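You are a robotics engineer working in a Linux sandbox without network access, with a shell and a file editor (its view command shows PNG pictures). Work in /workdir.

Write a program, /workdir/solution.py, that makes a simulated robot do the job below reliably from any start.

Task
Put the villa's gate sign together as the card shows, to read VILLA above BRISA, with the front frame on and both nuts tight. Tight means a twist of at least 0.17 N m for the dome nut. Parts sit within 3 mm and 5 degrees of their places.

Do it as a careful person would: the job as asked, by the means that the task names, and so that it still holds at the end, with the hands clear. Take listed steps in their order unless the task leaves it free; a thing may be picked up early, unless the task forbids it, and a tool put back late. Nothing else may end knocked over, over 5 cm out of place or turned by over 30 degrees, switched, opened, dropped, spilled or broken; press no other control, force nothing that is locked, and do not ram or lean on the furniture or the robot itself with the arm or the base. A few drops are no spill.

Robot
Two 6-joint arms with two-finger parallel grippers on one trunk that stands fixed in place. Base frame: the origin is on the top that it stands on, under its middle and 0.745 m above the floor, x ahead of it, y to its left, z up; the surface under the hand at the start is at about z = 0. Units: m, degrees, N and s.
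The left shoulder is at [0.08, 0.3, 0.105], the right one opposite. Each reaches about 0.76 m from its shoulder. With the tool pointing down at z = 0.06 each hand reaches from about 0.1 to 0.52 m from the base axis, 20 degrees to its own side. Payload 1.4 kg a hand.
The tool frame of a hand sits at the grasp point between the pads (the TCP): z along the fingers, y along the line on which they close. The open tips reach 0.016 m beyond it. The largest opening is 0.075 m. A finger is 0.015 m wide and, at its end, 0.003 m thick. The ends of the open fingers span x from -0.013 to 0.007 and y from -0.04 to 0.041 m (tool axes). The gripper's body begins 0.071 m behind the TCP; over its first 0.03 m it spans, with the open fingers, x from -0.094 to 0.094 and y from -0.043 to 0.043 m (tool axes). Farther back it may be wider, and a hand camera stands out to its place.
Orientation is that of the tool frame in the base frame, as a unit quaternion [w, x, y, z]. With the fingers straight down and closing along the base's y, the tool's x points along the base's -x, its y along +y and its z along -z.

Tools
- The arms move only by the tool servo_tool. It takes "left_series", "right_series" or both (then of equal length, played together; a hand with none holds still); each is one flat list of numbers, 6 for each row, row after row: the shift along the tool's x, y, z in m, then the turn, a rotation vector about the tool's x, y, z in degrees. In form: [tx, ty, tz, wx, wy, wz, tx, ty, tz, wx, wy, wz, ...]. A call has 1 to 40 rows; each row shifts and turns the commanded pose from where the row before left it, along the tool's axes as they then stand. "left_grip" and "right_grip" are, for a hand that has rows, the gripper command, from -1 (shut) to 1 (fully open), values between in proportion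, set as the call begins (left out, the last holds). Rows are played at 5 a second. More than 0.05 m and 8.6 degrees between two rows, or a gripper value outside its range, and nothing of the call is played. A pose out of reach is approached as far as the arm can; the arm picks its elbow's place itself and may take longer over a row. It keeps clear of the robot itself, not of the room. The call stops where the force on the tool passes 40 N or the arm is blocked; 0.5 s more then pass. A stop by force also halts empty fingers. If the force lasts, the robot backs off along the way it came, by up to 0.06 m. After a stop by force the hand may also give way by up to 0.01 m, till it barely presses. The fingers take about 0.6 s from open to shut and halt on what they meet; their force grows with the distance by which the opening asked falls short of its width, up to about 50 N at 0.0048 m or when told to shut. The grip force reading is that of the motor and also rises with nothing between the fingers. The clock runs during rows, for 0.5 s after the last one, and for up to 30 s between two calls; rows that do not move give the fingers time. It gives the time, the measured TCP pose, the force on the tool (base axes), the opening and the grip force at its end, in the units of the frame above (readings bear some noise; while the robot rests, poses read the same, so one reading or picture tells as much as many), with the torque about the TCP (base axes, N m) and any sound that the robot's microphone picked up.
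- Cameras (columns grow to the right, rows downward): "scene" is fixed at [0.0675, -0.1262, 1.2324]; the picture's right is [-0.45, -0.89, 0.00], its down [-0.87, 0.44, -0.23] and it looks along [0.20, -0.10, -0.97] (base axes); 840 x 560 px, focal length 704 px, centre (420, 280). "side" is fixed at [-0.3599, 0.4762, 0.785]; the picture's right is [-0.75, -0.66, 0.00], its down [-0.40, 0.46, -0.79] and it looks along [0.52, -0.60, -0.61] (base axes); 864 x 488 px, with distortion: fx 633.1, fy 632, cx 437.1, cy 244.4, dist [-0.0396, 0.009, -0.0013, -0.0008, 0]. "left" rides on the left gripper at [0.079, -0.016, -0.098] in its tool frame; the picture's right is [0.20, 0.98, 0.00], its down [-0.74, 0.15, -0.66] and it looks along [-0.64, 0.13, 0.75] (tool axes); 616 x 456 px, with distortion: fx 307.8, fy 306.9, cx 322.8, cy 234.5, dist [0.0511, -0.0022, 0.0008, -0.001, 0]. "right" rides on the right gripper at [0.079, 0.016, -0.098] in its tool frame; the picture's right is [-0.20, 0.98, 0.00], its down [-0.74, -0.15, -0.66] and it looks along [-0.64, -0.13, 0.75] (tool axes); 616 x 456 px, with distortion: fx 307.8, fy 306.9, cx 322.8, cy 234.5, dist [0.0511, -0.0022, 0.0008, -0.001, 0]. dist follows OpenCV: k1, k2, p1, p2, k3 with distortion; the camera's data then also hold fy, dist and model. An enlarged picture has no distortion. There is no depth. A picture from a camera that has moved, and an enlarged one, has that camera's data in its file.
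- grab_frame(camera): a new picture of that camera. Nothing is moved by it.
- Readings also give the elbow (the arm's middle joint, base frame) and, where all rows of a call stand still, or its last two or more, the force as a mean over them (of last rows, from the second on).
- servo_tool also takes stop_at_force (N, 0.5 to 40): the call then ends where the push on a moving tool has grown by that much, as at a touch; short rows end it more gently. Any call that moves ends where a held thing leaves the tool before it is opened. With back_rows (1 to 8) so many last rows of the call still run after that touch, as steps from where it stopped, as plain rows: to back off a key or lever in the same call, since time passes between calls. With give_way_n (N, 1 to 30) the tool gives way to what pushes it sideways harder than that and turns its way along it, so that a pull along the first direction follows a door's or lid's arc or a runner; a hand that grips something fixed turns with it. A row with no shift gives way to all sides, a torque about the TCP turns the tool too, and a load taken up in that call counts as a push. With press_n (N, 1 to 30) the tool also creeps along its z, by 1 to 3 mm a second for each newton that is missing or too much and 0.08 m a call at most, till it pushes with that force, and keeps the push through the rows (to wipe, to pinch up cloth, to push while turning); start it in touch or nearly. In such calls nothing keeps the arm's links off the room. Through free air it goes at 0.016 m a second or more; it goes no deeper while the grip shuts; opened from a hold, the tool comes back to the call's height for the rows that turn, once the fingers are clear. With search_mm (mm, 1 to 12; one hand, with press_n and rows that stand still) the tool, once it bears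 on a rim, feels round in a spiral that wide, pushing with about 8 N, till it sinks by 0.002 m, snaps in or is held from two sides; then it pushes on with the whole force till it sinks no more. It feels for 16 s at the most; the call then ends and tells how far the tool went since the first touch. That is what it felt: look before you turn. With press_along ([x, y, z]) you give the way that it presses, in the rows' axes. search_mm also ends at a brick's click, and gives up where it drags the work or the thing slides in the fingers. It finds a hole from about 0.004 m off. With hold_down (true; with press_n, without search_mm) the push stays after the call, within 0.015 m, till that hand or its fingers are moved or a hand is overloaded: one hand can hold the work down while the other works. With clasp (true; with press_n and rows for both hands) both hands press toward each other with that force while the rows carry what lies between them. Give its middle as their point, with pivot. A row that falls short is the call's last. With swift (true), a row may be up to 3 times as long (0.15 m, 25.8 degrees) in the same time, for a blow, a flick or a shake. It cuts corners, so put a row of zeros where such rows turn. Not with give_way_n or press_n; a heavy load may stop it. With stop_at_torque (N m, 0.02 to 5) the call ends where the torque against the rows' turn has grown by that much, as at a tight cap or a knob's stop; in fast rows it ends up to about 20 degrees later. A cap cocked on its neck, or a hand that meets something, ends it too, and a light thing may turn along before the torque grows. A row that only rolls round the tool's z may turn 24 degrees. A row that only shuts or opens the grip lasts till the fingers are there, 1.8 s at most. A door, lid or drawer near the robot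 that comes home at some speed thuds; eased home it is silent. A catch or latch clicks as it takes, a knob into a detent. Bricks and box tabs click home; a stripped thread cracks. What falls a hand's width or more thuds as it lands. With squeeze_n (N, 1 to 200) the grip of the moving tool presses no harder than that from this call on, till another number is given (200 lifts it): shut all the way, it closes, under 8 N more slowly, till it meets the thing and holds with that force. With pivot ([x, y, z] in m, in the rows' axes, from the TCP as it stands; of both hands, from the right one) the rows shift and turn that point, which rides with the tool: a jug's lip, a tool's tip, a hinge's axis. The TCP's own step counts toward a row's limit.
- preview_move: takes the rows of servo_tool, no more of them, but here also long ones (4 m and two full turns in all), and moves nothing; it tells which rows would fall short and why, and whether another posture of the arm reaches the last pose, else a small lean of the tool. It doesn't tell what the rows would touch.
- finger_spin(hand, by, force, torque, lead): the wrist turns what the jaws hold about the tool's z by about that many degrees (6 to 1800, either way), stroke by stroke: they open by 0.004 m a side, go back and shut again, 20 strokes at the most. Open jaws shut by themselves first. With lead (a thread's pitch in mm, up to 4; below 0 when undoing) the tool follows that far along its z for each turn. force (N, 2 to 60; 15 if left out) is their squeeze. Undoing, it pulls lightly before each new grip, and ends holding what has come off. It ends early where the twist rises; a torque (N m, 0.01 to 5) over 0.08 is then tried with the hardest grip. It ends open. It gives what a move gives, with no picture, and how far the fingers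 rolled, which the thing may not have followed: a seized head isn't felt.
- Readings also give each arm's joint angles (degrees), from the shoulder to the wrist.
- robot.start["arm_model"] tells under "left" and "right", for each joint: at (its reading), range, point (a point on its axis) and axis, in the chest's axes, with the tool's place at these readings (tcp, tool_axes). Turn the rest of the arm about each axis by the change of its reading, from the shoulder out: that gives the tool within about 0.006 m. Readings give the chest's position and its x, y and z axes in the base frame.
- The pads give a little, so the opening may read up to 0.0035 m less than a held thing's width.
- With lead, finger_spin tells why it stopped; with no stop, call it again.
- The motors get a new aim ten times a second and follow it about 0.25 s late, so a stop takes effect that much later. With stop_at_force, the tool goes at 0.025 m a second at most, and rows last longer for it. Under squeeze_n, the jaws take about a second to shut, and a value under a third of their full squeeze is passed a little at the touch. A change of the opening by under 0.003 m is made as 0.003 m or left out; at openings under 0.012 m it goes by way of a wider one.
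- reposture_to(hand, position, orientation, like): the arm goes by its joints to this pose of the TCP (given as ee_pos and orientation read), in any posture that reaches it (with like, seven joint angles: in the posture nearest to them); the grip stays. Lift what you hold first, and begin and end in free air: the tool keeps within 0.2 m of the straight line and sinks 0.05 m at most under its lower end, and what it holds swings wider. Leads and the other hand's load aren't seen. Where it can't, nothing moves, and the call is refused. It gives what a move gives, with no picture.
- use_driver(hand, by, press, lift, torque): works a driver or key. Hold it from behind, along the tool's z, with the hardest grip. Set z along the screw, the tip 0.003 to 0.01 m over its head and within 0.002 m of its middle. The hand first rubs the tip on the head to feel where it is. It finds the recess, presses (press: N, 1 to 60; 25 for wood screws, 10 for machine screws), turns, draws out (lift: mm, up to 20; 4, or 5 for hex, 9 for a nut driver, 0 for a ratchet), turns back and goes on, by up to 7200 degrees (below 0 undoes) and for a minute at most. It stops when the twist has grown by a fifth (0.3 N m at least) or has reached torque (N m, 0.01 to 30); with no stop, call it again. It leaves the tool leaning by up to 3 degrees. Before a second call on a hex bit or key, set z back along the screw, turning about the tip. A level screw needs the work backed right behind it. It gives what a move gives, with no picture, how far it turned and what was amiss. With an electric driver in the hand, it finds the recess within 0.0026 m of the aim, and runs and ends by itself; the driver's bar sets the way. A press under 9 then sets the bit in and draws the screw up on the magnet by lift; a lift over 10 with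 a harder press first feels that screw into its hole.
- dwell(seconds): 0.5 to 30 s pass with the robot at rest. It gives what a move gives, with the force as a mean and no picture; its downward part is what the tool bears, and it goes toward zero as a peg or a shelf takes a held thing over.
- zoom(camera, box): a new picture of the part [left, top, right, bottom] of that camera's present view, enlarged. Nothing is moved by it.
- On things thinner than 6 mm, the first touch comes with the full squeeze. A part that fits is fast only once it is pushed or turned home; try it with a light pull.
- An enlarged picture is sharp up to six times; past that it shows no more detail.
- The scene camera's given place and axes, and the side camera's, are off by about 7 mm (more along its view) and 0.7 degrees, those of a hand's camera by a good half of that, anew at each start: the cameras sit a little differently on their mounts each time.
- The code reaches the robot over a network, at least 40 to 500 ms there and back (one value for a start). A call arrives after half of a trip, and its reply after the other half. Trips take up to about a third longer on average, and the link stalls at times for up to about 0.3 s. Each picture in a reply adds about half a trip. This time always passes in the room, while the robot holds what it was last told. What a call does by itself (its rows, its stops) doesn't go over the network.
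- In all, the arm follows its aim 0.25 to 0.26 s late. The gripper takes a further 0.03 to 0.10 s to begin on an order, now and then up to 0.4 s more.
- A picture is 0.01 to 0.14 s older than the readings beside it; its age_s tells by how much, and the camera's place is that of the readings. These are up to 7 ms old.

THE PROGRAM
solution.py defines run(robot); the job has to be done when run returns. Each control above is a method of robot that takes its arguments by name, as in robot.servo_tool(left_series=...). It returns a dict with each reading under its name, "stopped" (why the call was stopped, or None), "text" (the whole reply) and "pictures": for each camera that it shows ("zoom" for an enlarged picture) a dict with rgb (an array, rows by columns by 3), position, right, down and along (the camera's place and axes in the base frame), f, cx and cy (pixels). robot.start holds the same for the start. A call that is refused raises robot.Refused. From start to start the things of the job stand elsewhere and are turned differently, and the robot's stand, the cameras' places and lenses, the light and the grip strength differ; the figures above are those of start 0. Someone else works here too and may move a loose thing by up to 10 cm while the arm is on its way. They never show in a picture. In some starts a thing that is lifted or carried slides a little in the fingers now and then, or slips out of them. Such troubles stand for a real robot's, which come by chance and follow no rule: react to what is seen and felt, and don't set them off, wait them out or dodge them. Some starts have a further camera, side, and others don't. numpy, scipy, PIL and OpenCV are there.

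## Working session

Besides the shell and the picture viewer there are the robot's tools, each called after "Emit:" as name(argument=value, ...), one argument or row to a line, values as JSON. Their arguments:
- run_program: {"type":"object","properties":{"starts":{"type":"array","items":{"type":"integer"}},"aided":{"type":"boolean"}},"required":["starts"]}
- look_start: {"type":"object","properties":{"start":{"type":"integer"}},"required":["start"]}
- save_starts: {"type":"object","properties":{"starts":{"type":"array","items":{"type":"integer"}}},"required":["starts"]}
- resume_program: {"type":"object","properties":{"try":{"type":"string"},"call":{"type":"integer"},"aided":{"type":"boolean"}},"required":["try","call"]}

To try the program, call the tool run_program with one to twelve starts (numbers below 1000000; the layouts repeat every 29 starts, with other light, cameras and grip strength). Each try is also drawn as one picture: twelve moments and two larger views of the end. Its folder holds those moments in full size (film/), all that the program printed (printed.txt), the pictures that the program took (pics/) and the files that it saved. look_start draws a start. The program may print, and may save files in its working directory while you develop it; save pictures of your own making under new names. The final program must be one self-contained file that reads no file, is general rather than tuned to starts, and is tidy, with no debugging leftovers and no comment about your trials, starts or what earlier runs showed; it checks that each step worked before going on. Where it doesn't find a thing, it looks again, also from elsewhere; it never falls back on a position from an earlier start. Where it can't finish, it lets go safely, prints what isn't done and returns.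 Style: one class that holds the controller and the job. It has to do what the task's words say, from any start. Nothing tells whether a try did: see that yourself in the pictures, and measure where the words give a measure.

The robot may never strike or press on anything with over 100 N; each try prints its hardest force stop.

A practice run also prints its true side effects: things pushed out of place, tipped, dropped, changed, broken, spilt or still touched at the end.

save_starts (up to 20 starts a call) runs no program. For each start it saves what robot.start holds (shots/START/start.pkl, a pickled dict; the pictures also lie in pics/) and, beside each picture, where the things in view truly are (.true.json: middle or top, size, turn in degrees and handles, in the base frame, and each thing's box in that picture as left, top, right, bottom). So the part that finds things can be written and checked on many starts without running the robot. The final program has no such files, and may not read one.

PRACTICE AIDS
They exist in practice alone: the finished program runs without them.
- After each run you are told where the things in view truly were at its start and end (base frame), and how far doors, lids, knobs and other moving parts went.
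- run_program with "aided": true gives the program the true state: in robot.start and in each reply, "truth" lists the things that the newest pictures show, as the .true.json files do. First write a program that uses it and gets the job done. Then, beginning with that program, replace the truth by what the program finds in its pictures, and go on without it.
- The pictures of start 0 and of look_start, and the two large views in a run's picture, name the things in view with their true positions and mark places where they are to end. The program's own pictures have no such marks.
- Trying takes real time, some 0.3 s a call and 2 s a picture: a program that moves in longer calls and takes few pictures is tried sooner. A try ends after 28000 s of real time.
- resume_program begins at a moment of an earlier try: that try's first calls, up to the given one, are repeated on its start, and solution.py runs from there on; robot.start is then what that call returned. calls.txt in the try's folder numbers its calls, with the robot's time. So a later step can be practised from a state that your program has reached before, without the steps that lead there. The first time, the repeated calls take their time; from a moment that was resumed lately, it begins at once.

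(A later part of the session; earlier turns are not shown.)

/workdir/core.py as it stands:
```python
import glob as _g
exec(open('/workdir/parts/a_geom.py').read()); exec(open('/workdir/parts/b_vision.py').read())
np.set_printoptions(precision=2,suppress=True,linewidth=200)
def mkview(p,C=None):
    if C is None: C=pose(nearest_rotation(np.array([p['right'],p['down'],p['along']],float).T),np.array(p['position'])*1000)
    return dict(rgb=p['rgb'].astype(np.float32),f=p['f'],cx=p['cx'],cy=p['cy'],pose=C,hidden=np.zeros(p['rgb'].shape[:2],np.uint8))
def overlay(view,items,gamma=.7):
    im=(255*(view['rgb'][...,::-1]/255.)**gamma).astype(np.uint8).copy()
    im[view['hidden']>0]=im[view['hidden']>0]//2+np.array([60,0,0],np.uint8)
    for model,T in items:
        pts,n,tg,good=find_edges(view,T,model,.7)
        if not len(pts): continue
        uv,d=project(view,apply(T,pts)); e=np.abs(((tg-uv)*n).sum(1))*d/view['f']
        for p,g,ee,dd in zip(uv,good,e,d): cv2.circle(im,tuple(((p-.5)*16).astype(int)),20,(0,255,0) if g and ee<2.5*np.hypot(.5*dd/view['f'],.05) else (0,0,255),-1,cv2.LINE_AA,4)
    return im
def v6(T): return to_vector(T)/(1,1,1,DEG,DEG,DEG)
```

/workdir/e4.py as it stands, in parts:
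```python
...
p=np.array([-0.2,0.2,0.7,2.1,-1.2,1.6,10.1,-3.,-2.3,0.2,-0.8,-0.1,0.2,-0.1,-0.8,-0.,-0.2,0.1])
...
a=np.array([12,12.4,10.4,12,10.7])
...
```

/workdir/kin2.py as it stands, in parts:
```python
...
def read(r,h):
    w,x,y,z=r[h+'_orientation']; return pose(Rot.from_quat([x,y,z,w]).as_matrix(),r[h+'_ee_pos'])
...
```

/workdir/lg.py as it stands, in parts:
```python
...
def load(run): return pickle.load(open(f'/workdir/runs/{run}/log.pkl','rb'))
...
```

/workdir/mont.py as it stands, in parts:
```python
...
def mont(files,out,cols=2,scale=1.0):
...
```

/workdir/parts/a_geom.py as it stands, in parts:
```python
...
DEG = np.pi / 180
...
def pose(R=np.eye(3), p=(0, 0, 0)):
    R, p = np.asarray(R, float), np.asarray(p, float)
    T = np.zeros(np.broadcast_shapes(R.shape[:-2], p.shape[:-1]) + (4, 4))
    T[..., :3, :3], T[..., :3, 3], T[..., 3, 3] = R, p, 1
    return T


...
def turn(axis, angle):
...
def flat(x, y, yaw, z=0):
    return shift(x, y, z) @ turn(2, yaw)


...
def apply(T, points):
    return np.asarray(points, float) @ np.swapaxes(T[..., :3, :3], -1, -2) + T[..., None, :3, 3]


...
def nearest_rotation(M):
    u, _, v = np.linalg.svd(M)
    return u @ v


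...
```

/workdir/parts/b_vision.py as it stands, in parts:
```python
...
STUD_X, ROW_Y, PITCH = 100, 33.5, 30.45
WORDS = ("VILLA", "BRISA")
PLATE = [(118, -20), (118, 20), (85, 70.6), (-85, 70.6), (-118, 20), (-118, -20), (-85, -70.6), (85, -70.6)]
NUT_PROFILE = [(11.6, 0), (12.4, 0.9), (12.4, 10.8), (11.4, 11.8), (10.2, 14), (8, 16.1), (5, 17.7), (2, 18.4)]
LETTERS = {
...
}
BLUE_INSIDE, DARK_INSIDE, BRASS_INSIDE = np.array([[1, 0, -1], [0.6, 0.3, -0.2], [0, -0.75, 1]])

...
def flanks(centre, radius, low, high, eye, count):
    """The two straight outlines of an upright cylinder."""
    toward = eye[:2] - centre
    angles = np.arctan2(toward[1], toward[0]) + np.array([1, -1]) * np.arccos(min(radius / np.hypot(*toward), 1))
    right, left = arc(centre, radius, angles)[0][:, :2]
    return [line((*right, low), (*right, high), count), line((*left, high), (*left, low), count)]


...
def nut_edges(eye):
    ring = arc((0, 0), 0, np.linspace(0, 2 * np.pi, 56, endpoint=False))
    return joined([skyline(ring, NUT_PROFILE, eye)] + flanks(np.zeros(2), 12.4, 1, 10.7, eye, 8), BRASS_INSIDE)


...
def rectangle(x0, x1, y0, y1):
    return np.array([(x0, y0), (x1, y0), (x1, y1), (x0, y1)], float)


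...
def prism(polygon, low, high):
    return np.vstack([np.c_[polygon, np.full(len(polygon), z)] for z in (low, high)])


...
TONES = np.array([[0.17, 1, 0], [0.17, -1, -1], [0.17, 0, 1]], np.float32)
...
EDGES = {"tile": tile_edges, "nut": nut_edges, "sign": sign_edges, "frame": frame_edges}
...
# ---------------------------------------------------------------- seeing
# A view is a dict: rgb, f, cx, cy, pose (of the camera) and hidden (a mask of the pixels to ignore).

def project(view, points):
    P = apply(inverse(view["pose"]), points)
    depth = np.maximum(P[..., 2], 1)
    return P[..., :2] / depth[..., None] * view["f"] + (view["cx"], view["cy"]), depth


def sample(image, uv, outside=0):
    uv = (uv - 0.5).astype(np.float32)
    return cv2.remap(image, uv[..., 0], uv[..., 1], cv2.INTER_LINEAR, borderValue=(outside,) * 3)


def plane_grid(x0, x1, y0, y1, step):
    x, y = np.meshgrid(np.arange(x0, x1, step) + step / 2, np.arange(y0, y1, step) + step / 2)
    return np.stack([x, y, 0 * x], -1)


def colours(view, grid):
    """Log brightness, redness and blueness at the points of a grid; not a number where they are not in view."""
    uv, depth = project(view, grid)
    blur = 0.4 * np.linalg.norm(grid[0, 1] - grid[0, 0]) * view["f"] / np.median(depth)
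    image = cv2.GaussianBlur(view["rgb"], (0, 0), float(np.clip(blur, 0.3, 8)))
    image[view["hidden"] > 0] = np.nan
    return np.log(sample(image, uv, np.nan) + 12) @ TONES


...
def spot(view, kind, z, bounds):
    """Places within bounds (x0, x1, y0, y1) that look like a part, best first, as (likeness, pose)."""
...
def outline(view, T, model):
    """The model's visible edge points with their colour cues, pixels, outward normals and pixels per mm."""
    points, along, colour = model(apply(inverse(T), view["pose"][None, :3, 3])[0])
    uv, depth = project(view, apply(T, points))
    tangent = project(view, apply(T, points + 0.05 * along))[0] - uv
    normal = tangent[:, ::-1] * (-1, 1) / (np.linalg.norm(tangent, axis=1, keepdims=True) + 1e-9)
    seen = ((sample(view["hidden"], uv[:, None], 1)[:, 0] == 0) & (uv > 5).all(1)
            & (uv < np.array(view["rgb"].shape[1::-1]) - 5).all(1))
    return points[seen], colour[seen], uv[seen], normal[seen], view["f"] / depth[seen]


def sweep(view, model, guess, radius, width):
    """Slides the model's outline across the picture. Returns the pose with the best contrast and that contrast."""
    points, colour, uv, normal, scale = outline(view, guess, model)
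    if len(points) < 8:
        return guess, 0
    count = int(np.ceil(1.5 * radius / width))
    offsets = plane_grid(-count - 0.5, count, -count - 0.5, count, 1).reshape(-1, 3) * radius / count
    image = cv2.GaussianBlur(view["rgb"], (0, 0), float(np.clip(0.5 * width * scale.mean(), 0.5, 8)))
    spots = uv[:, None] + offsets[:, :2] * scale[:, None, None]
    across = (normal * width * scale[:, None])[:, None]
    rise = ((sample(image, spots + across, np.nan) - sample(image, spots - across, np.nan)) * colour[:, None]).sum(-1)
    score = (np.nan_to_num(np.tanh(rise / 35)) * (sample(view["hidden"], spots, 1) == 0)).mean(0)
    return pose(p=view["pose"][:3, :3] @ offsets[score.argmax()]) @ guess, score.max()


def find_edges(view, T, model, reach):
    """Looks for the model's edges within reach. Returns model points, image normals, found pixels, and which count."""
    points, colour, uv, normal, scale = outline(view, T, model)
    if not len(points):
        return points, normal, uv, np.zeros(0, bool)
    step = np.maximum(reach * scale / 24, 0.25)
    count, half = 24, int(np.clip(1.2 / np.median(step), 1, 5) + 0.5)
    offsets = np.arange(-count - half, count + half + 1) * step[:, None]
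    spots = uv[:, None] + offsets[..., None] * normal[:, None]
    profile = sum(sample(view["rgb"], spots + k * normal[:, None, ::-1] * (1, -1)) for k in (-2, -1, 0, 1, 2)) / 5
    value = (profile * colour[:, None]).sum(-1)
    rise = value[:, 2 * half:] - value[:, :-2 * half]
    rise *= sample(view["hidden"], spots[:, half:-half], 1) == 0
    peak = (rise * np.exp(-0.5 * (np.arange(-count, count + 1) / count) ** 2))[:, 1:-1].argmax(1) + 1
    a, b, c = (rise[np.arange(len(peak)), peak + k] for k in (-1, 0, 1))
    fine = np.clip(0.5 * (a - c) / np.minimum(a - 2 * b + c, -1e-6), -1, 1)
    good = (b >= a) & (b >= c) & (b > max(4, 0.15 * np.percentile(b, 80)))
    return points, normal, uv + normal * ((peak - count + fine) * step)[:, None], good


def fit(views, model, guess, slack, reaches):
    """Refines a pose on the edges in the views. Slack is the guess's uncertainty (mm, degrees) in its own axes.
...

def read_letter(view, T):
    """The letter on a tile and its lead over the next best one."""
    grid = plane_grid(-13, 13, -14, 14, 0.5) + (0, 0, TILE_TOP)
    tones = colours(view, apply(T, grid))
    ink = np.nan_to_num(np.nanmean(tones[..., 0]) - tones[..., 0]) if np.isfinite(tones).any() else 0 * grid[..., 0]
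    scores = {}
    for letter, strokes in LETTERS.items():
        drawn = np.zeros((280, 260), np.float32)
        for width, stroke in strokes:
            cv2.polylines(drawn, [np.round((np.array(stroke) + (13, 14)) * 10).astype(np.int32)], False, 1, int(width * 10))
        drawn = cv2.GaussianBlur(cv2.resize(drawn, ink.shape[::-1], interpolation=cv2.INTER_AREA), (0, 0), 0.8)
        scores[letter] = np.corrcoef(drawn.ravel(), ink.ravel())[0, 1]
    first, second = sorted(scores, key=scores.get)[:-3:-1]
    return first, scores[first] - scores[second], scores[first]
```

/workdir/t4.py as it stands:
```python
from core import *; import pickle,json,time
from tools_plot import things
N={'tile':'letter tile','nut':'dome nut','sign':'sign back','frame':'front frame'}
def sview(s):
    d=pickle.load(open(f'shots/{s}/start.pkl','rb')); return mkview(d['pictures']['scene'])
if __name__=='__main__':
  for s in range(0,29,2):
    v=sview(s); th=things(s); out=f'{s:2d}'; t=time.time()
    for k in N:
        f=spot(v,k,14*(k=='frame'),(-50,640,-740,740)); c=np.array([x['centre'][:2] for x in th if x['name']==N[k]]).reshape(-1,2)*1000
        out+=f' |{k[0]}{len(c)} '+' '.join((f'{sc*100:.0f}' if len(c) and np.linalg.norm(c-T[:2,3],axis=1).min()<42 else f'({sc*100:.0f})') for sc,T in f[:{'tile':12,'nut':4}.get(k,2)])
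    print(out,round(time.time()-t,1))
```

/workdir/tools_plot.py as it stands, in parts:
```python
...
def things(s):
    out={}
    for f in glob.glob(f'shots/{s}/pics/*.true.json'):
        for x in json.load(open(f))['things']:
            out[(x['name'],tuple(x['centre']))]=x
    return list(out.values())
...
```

View /workdir/view/a.png

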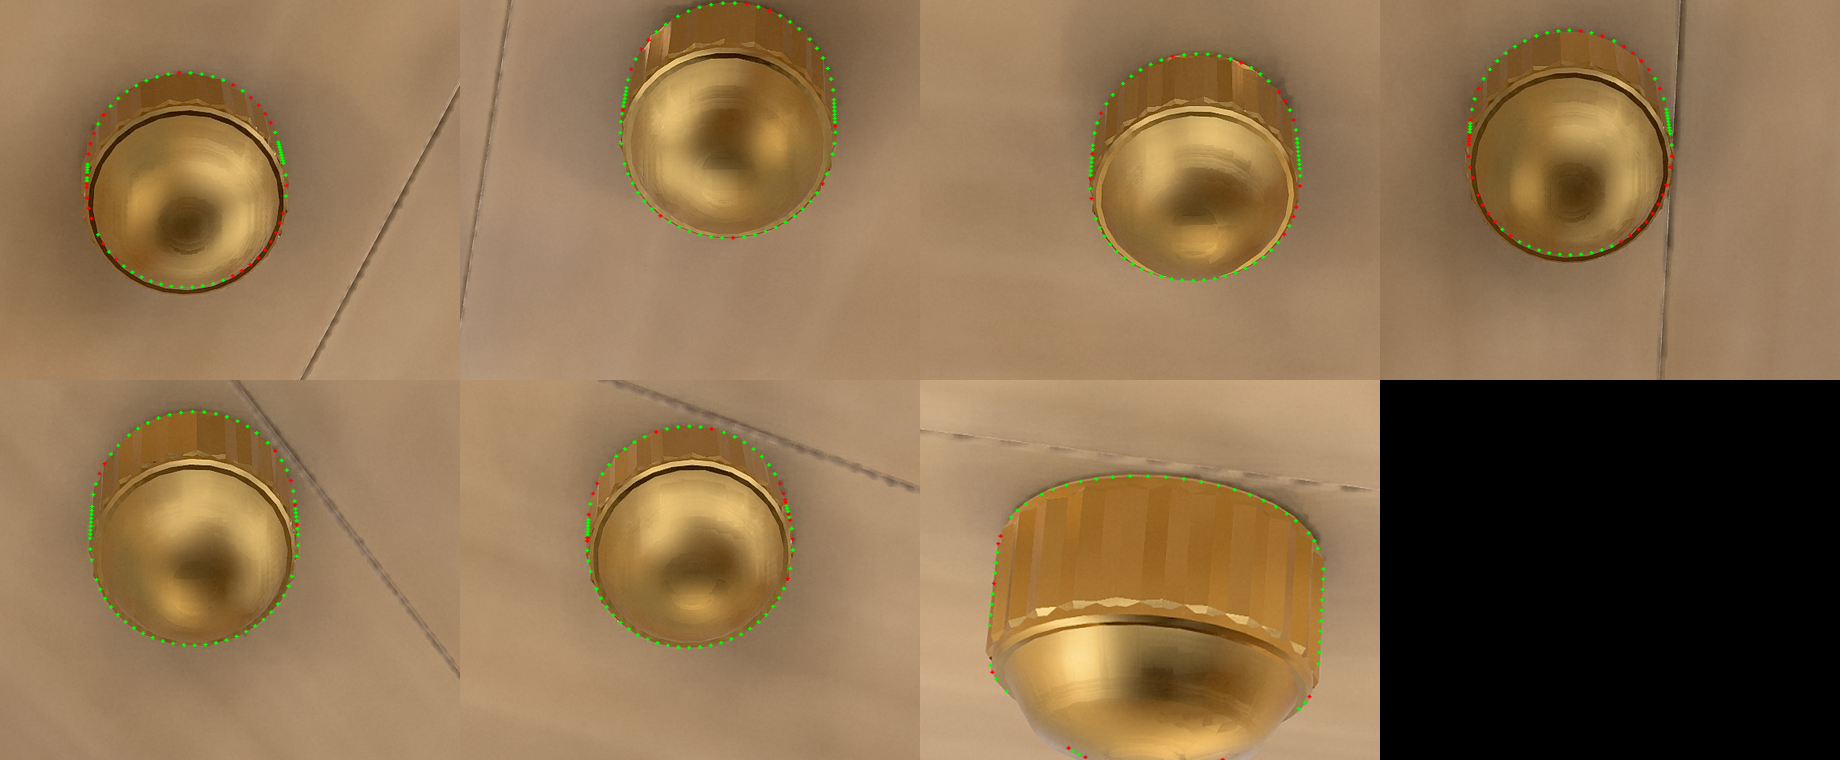

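```bash
cd /workdir && python3 - <<'E'
s=open('parts/b_vision.py').read()
s=s.replace("np.array([[1, 0, -1], [0.6, 0.3, -0.2], [0, -0.75, 1]])","np.array([[100, 0, -100], [90, 30, -30], [-40, -80, 120]])")
s=s.replace('cv2.GaussianBlur(view["rgb"], (0, 0), float(np.clip(0.5','cv2.GaussianBlur(view["image"], (0, 0), float(np.clip(0.5').replace('sample(view["rgb"], spots + k','sample(view["image"], spots + k').replace('view["rgb"].shape','view["image"].shape')
s=s.replace('''    image = cv2.GaussianBlur(view["rgb"], (0, 0), float(np.clip(blur, 0.3, 8)))
    image[view["hidden"] > 0] = np.nan
    return np.log(sample(image, uv, np.nan) + 12) @ TONES''','''    image = cv2.GaussianBlur(view["image"], (0, 0), float(np.clip(blur, 0.3, 8)))
    image[view["hidden"] > 0] = np.nan
    return sample(image, uv, np.nan) @ TONES''')
s=s.replace("# A view is a dict: rgb, f,","# A view is a dict: image (log colour), f,")
s=s.replace("NUT_PROFILE = [(11.6, 0), (12.4, 0.9), (12.4, 10.8), (11.4, 11.8), (10.2, 14), (8, 16.1), (5, 17.7), (2, 18.4)]","NUT_PROFILE = [(12, 0), (12.5, 0.5), (12.8, 1.6), (12.8, 9.8), (12.5, 11.3), (12, 11.8), (9.2, 15), (7.3, 16.6), (4, 18)]")
s=s.replace("flanks(np.zeros(2), 12.4, 1, 10.7, eye, 8)","flanks(np.zeros(2), 12.8, 1.6, 9.8, eye, 6)")
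open('parts/b_vision.py','w').write(s)
s=open('core.py').read().replace("rgb=p['rgb'].astype(np.float32),","image=np.log(p['rgb'].astype(np.float32)+12),").replace("(view['rgb'][...,::-1]/255.)","(np.maximum(np.exp(view['image'][...,::-1])-12,0)/255.01)"); open('core.py','w').write(s)
E
python3 e4.py; python3 e1.py | sed -n '1,5p;12,18p'; python3 t4.py | head -4; python3 - <<'E'
from core import *; from lg import *
L=load('005_start16'); ims=[]
for i in (24,29,34):
    v=mkview(L[i]['pic']); T,q,n=fit([v],sign_edges,sweep(v,sign_edges,flat(320,150,-90*DEG),25,3)[0],(20,20,20,6,6,6),(10,6,3,1.5,.7)); print(q,n,v6(T@turn(2,90*DEG))); ims.append(overlay(v,[(sign_edges,T)]))
for i in (0,1):
    v=mkview(L[i]['pic']); k=('sign','frame')[i]; sc,T=spot(v,k,14*i,(300,560,-200,200))[0]; T,q,n=fit([v],EDGES[k],T,(5,5,.1,.05,.05,5),(6,3,1.5,.8)); print(sc,q,n,v6(T)); ims.append(cv2.resize(overlay(v,[(EDGES[k],T)]),(616,411)))
ims.append(cv2.resize(cv2.imread('view/a.png'),(616,256)))
mont(ims,'view/a.png',3)
E
```

```text
[12.27 12.51 10.74 11.83 11.  ]
[12.35 12.56 10.98 12.38 11.09]
[12.43 12.64 10.82 12.36 11.04]
[12.48 12.72  9.58 12.16 11.04]
0.76 55 [413.61 421.27   0.29] [0.414, 0.422, 0.009]
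0.82 59 [413.63 422.47   2.57] [0.414, 0.422, 0.009]
0.71 51 [413.44 423.     1.09] [0.414, 0.422, 0.009]
0.78 56 [398.18 301.54  -0.54] [0.399, 0.301, 0.009]
0.72 52 [398.91 301.23  -0.02] [0.399, 0.301, 0.009]
0.76 55 [397.7  301.89   0.41] [0.399, 0.301, 0.009]
0.63 36 [395.92 300.51   1.52] [0.399, 0.301]
[12.52 12.79 10.18 12.01 11.03]
left [ 5.48  2.52 -6.11 -0.05  0.08  0.03] 0.620755669062007 0.9479166666666666
right [ 3.2   0.04 -3.29  0.15 -0.13 -0.43] 0.8784519731992935 0.9591836734693877
l t 0.90 0.89  85 [ 92   0 116  67 100 -70] [  8.  -16.1  -3.6] [-2.7 -0.6  1.4  1.6 -1.1 -0.7]
l t 0.91 0.97  95 [ 67  -6 117  69  92  99] [  4.6 -12.2  -2.8] [-2.4 -0.   0.7  1.8 -0.4 -0.1]
l t 0.86 0.93  91 [ 78   5 113  60  90 -13] [  4.9 -15.6  -1.9] [-2.5 -0.6  1.5  1.5 -0.7 -0. ]
l t 0.84 0.91  89 [-54  43  54  75  95  32] [ 7.   8.8 -3.5] [ 0.6  2.4 -3.3  3.5 -1.5  2.5]
l t 0.93 0.92  90 [-51  45  51  79  84 -54] [ 3.1  7.3 -3.3] [-0.   2.8 -4.2  4.  -2.1  1.7]
l t 0.91 0.93  91 [-46  41  63  76  93 -94] [ 2.3  7.5 -5.1] [ 0.1  2.5 -3.4  3.6 -2.3  1.9]
r t 0.93 0.93  91 [ 15  13  97  70  91 -40] [-0.8  0.   1.4] [ 0.  -1.2  1.  -1.   0.2  1. ]
r t 0.91 0.90  88 [ 10   6 104  63  85 -37] [-1.3  0.2  1.5] [ 0.1 -1.3  1.1 -1.   0.1  0.6]
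r t 0.96 0.93  91 [10 23 90 75 91 -6] [1.  1.5 0.2] [ 0.1 -1.1  1.1 -1.4 -0.1  0.6]
r t 0.94 0.94  92 [ 14  -9 120  67  83 106] [1.3 0.7 1.9] [ 0.8 -0.1 -0.5  0.3  1.   1.4]
 0 |t10 81 81 80 77 76 76 74 64 (40) (38) 37 (35) |n2 74 74 (39) (37) |s1 70 (62) |f1 55 (40) 2.0
 2 |t10 76 75 72 72 68 66 66 51 (35) (30) (30) (30) |n2 72 71 (35) (34) |s1 94 (54) |f1 (47) (30) 1.9
 4 |t10 74 74 74 72 70 68 66 63 59 (37) 36 (31) |n2 73 65 (45) (43) |s0 (93) (67) |f1 (48) (33) 1.9
 6 |t10 81 80 80 79 79 79 79 76 76 73 42 (39) |n2 71 69 (34) (33) |s1 (65) 63 |f1 58 (33) 2.0
0.5777777777777777 104 [323.7  132.48   3.83   4.41   1.08   2.96]
0.5806451612903226 108 [313.16 137.62   6.63  -3.66  -1.64   1.32]
0.7204301075268817 134 [328.75 157.58   8.94  -0.95  -1.53   2.09]
0.8172662 0.5764705882352941 98 [314.34 130.63  -0.04  -0.03   0.02 -89.29]
0.6613395 0.5897435897435898 184 [ 524.38 -172.67   13.94   -0.06    0.04  -86.83]
```

View /workdir/view/a.png

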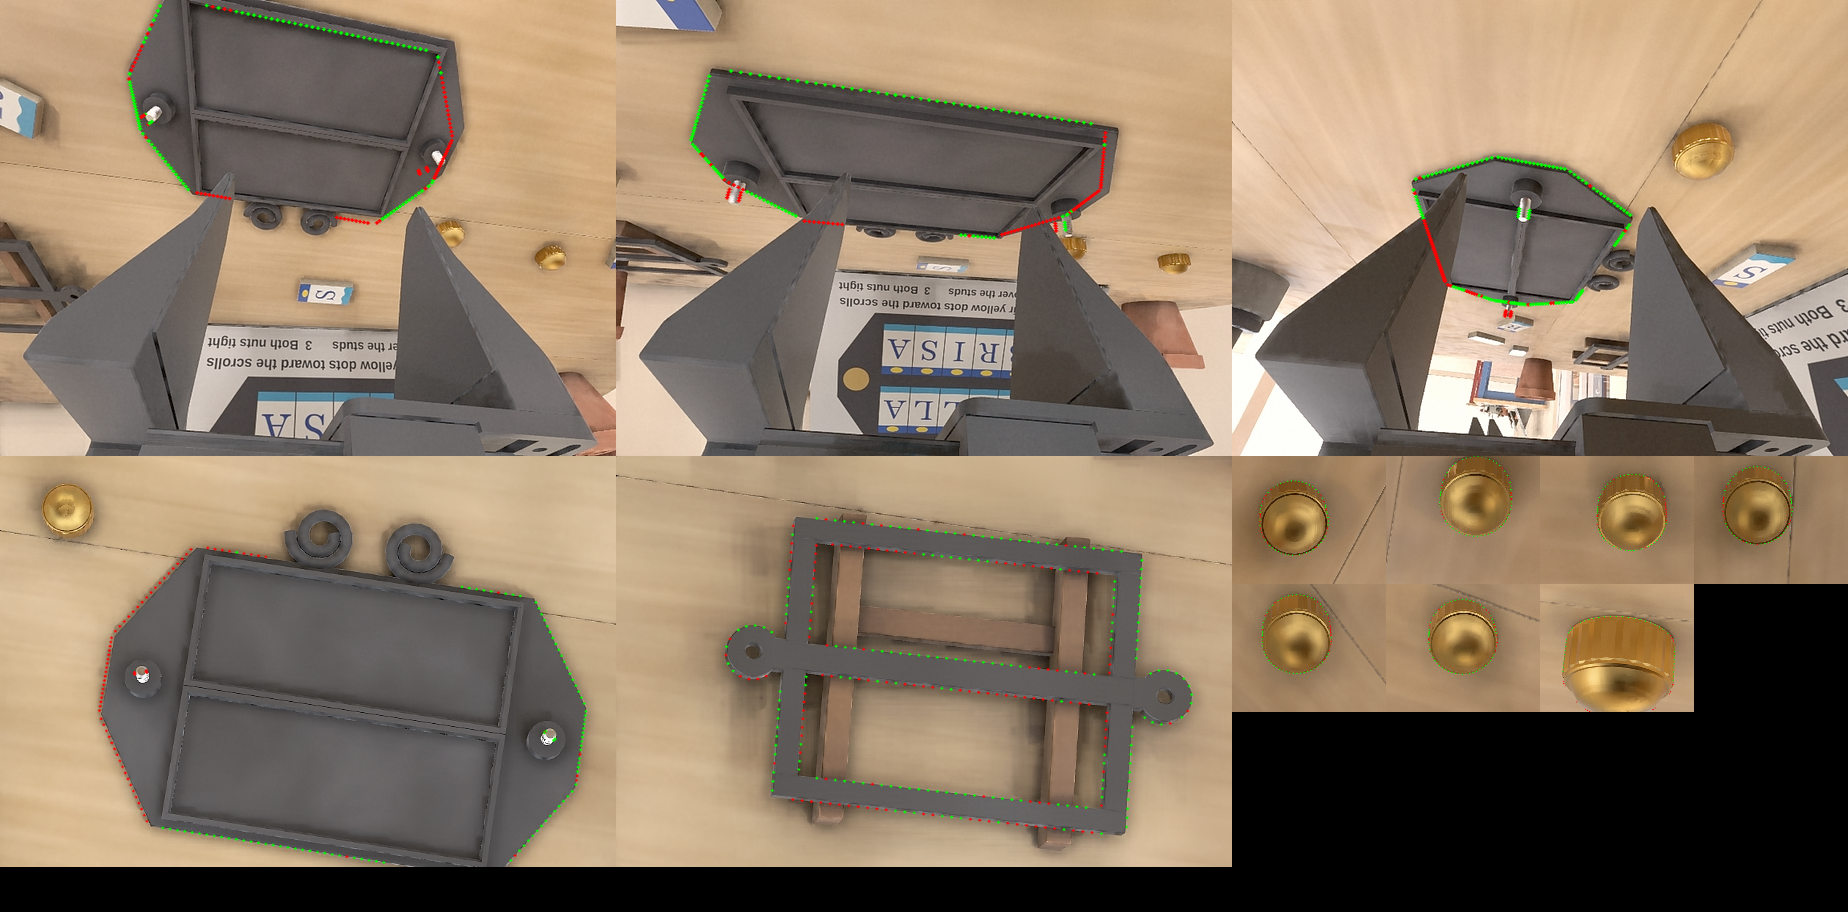

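```bash
cd /workdir && python3 - <<'E'
s=open('parts/b_vision.py').read()
s=s.replace("np.array([[100, 0, -100], [90, 30, -30], [-40, -80, 120]])","np.array([[1, 0, -1, 0], [0.6, 0.3, -0.2, 0], [0, 0, 0, 1]])")
s=s.replace("borderValue=(outside,) * 3","borderValue=(outside,) * 4")
s=s.replace("    return sample(image, uv, np.nan) @ TONES","    return np.log(sample(image, uv, np.nan)[..., :3] + 12) @ TONES")
s=s.replace('''# A view is a dict: image (log colour), f, cx, cy, pose (of the camera) and hidden (a mask of the pixels to ignore).
''','''
def camera_pose(picture):
    axes = np.array([picture["right"], picture["down"], picture["along"]], float).T
    return pose(nearest_rotation(axes), np.multiply(picture["position"], 1000))


def make_view(picture, T):
    """A picture with its lens and pose, a fourth channel that is low on brass, and a mask of the pixels to ignore."""
    rgb = picture["rgb"].astype(np.float32)
    return {"image": np.dstack([rgb, np.log(rgb + 12) @ np.float32([-40, -80, 120])]), "pose": T,
            "f": picture["f"], "cx": picture["cx"], "cy": picture["cy"], "hidden": np.zeros(rgb.shape[:2], np.uint8)}

''')
s=s.replace('''def read_letter(''','''def locate(view, model, guess, radius, slack):
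    """The best fit within radius of a guess, as fit gives it."""
    reaches = [reach for reach in (16, 8, 4, 2, 1, 0.6) if reach <= max(radius, 2)]
    best = fit([view], model, guess, slack, reaches)
    if best[1] < 0.8 and radius > 2:
        start = sweep(view, model, guess, radius, np.clip(radius / 12, 0.7, 2))[0]
        best = max(best, *(fit([view], model, start, slack, reaches[-n:]) for n in (3, 5)), key=lambda result: result[2])
    return best


def read_letter(''')
s+='''

def scenery(view, sign, frame):
    """Heights of the pots and the card over the map's cells; not a number where the view does not tell."""
    grid = plane_grid(*MAP, 2 * CELL)
    tones = colours(view, grid)
    unseen = np.isnan(tones[..., 0])
    middle = (grid[..., 0] > 100) & (grid[..., 0] < 500) & (np.abs(grid[..., 1]) < 500)
    light, red, blue = np.moveaxis(np.nan_to_num(tones - np.nanmedian(tones[middle], 0)), -1, 0)
    known = np.zeros(unseen.shape, np.uint8)
    for T, shape in ((sign, rectangle(-125, 125, -78, 108)), (frame, rectangle(-120, 120, -85, 85))):
        if T is not None:
            paint(known, T, shape, 1, 0, 2 * CELL)

    def cleaned(mask, *steps):
        mask = (mask & (known == 0)).astype(np.uint8)
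        for operation, size in steps:
            kernel = cv2.getStructuringElement(cv2.MORPH_ELLIPSE, (size // (2 * CELL) | 1,) * 2)
            mask = cv2.morphologyEx(mask, operation, kernel)
        return mask

    clay = cleaned((red > 0.14) & (light < 0.12), (cv2.MORPH_CLOSE, 14), (cv2.MORPH_OPEN, 10), (cv2.MORPH_CLOSE, 60),
                   (cv2.MORPH_OPEN, 40))
    for contour in cv2.findContours(clay, cv2.RETR_EXTERNAL, cv2.CHAIN_APPROX_SIMPLE)[0]:
        if np.ptp(contour[:, 0], axis=0).max() * 2 * CELL < 260:
            cv2.fillConvexPoly(clay, cv2.convexHull(contour), 1)
    eye = view["pose"][:3, 3]
    behind = eye[:2] + (grid[..., :2] - eye[:2]) * eye[2] / (eye[2] - 60)
    pots = clay & sample(clay | unseen, (behind - MAP[::2]) / (2 * CELL), 1)
    pots = cv2.dilate(pots, cv2.getStructuringElement(cv2.MORPH_ELLIPSE, (13, 13)))
    card = cleaned((blue - red > 0.28) & (grid[..., 0] > 430), (cv2.MORPH_CLOSE, 10), (cv2.MORPH_OPEN, 70))
    depth = np.cumsum(np.maximum.accumulate(card, 1), 1) * 2 * CELL
    ramp = np.roll(np.minimum(3 * depth, CARD_TOP).astype(np.float32), -2, 1)
    heights = np.maximum(pots * np.float32(POT_TOP), cv2.dilate(ramp, np.ones((9, 1))))
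    heights[unseen & (heights == 0)] = np.nan
    return cv2.resize(heights, None, fx=2, fy=2, interpolation=cv2.INTER_NEAREST)


def paint(heights, T, polygon, height, margin, cell=CELL):
    """Raises a map of heights over a polygon of the part at T."""
    corners = (apply(T, prism(polygon, 0, 0))[:len(polygon), :2] - MAP[::2]) / cell - 0.5
    corners, layer = [np.round(corners * 16).astype(np.int32)], np.zeros(heights.shape, np.uint8)
    cv2.fillPoly(layer, corners, 1, shift=4)
    if margin >= cell:
        cv2.polylines(layer, corners, True, 1, round(2 * margin / cell), shift=4)
    heights[(layer > 0) & (heights < height)] = height
'''
s=s.replace('WORDS = (','POT_TOP, CARD_TOP = 118, 280\nMAP, CELL = np.array([-320, 800, -920, 920]), 2\nWORDS = (')
open('parts/b_vision.py','w').write(s)
s=open('core.py').read()
a=s.index("def mkview"); b=s.index("def overlay")
s=s[:a]+"def mkview(p,C=None): return make_view(p,camera_pose(p) if C is None else C)\n"+s[b:]
s=s.replace("(np.maximum(np.exp(view['image'][...,::-1])-12,0)/255.01)","(view['image'][...,2::-1]/255.)"); open('core.py','w').write(s)
E
cat > t5.py <<'E'
from t4 import *; from mont import mont; import sys
ims=[]
for s in range(29):
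    v=sview(s); th=things(s); sg=spot(v,'sign',0,(200,450,-400,400))[0][1]; fr=[flat(*np.multiply(x['centre'][:2],1000),x['yaw']*DEG) for x in th if x['name']=='front frame']
    H=scenery(v,sg,fr[0] if fr else None)[::3,::3]; g=plane_grid(*MAP,2)[::3,::3]
    rgb=(255*(sample(v['image'],project(v,g)[0])[...,2::-1]/255)**.6).astype(np.uint8)
    for lv,c in ((1,(0,0,255)),(150,(255,0,0))):
        cv2.drawContours(rgb,cv2.findContours((np.nan_to_num(H)>lv).astype(np.uint8),cv2.RETR_LIST,cv2.CHAIN_APPROX_NONE)[0],-1,c,1)
    ims.append(np.ascontiguousarray(np.swapaxes(rgb,0,1)[::-1,::-1]))
mont(ims,'view/a.png',6)
E
python3 t5.py
```

```text
(no output)
```

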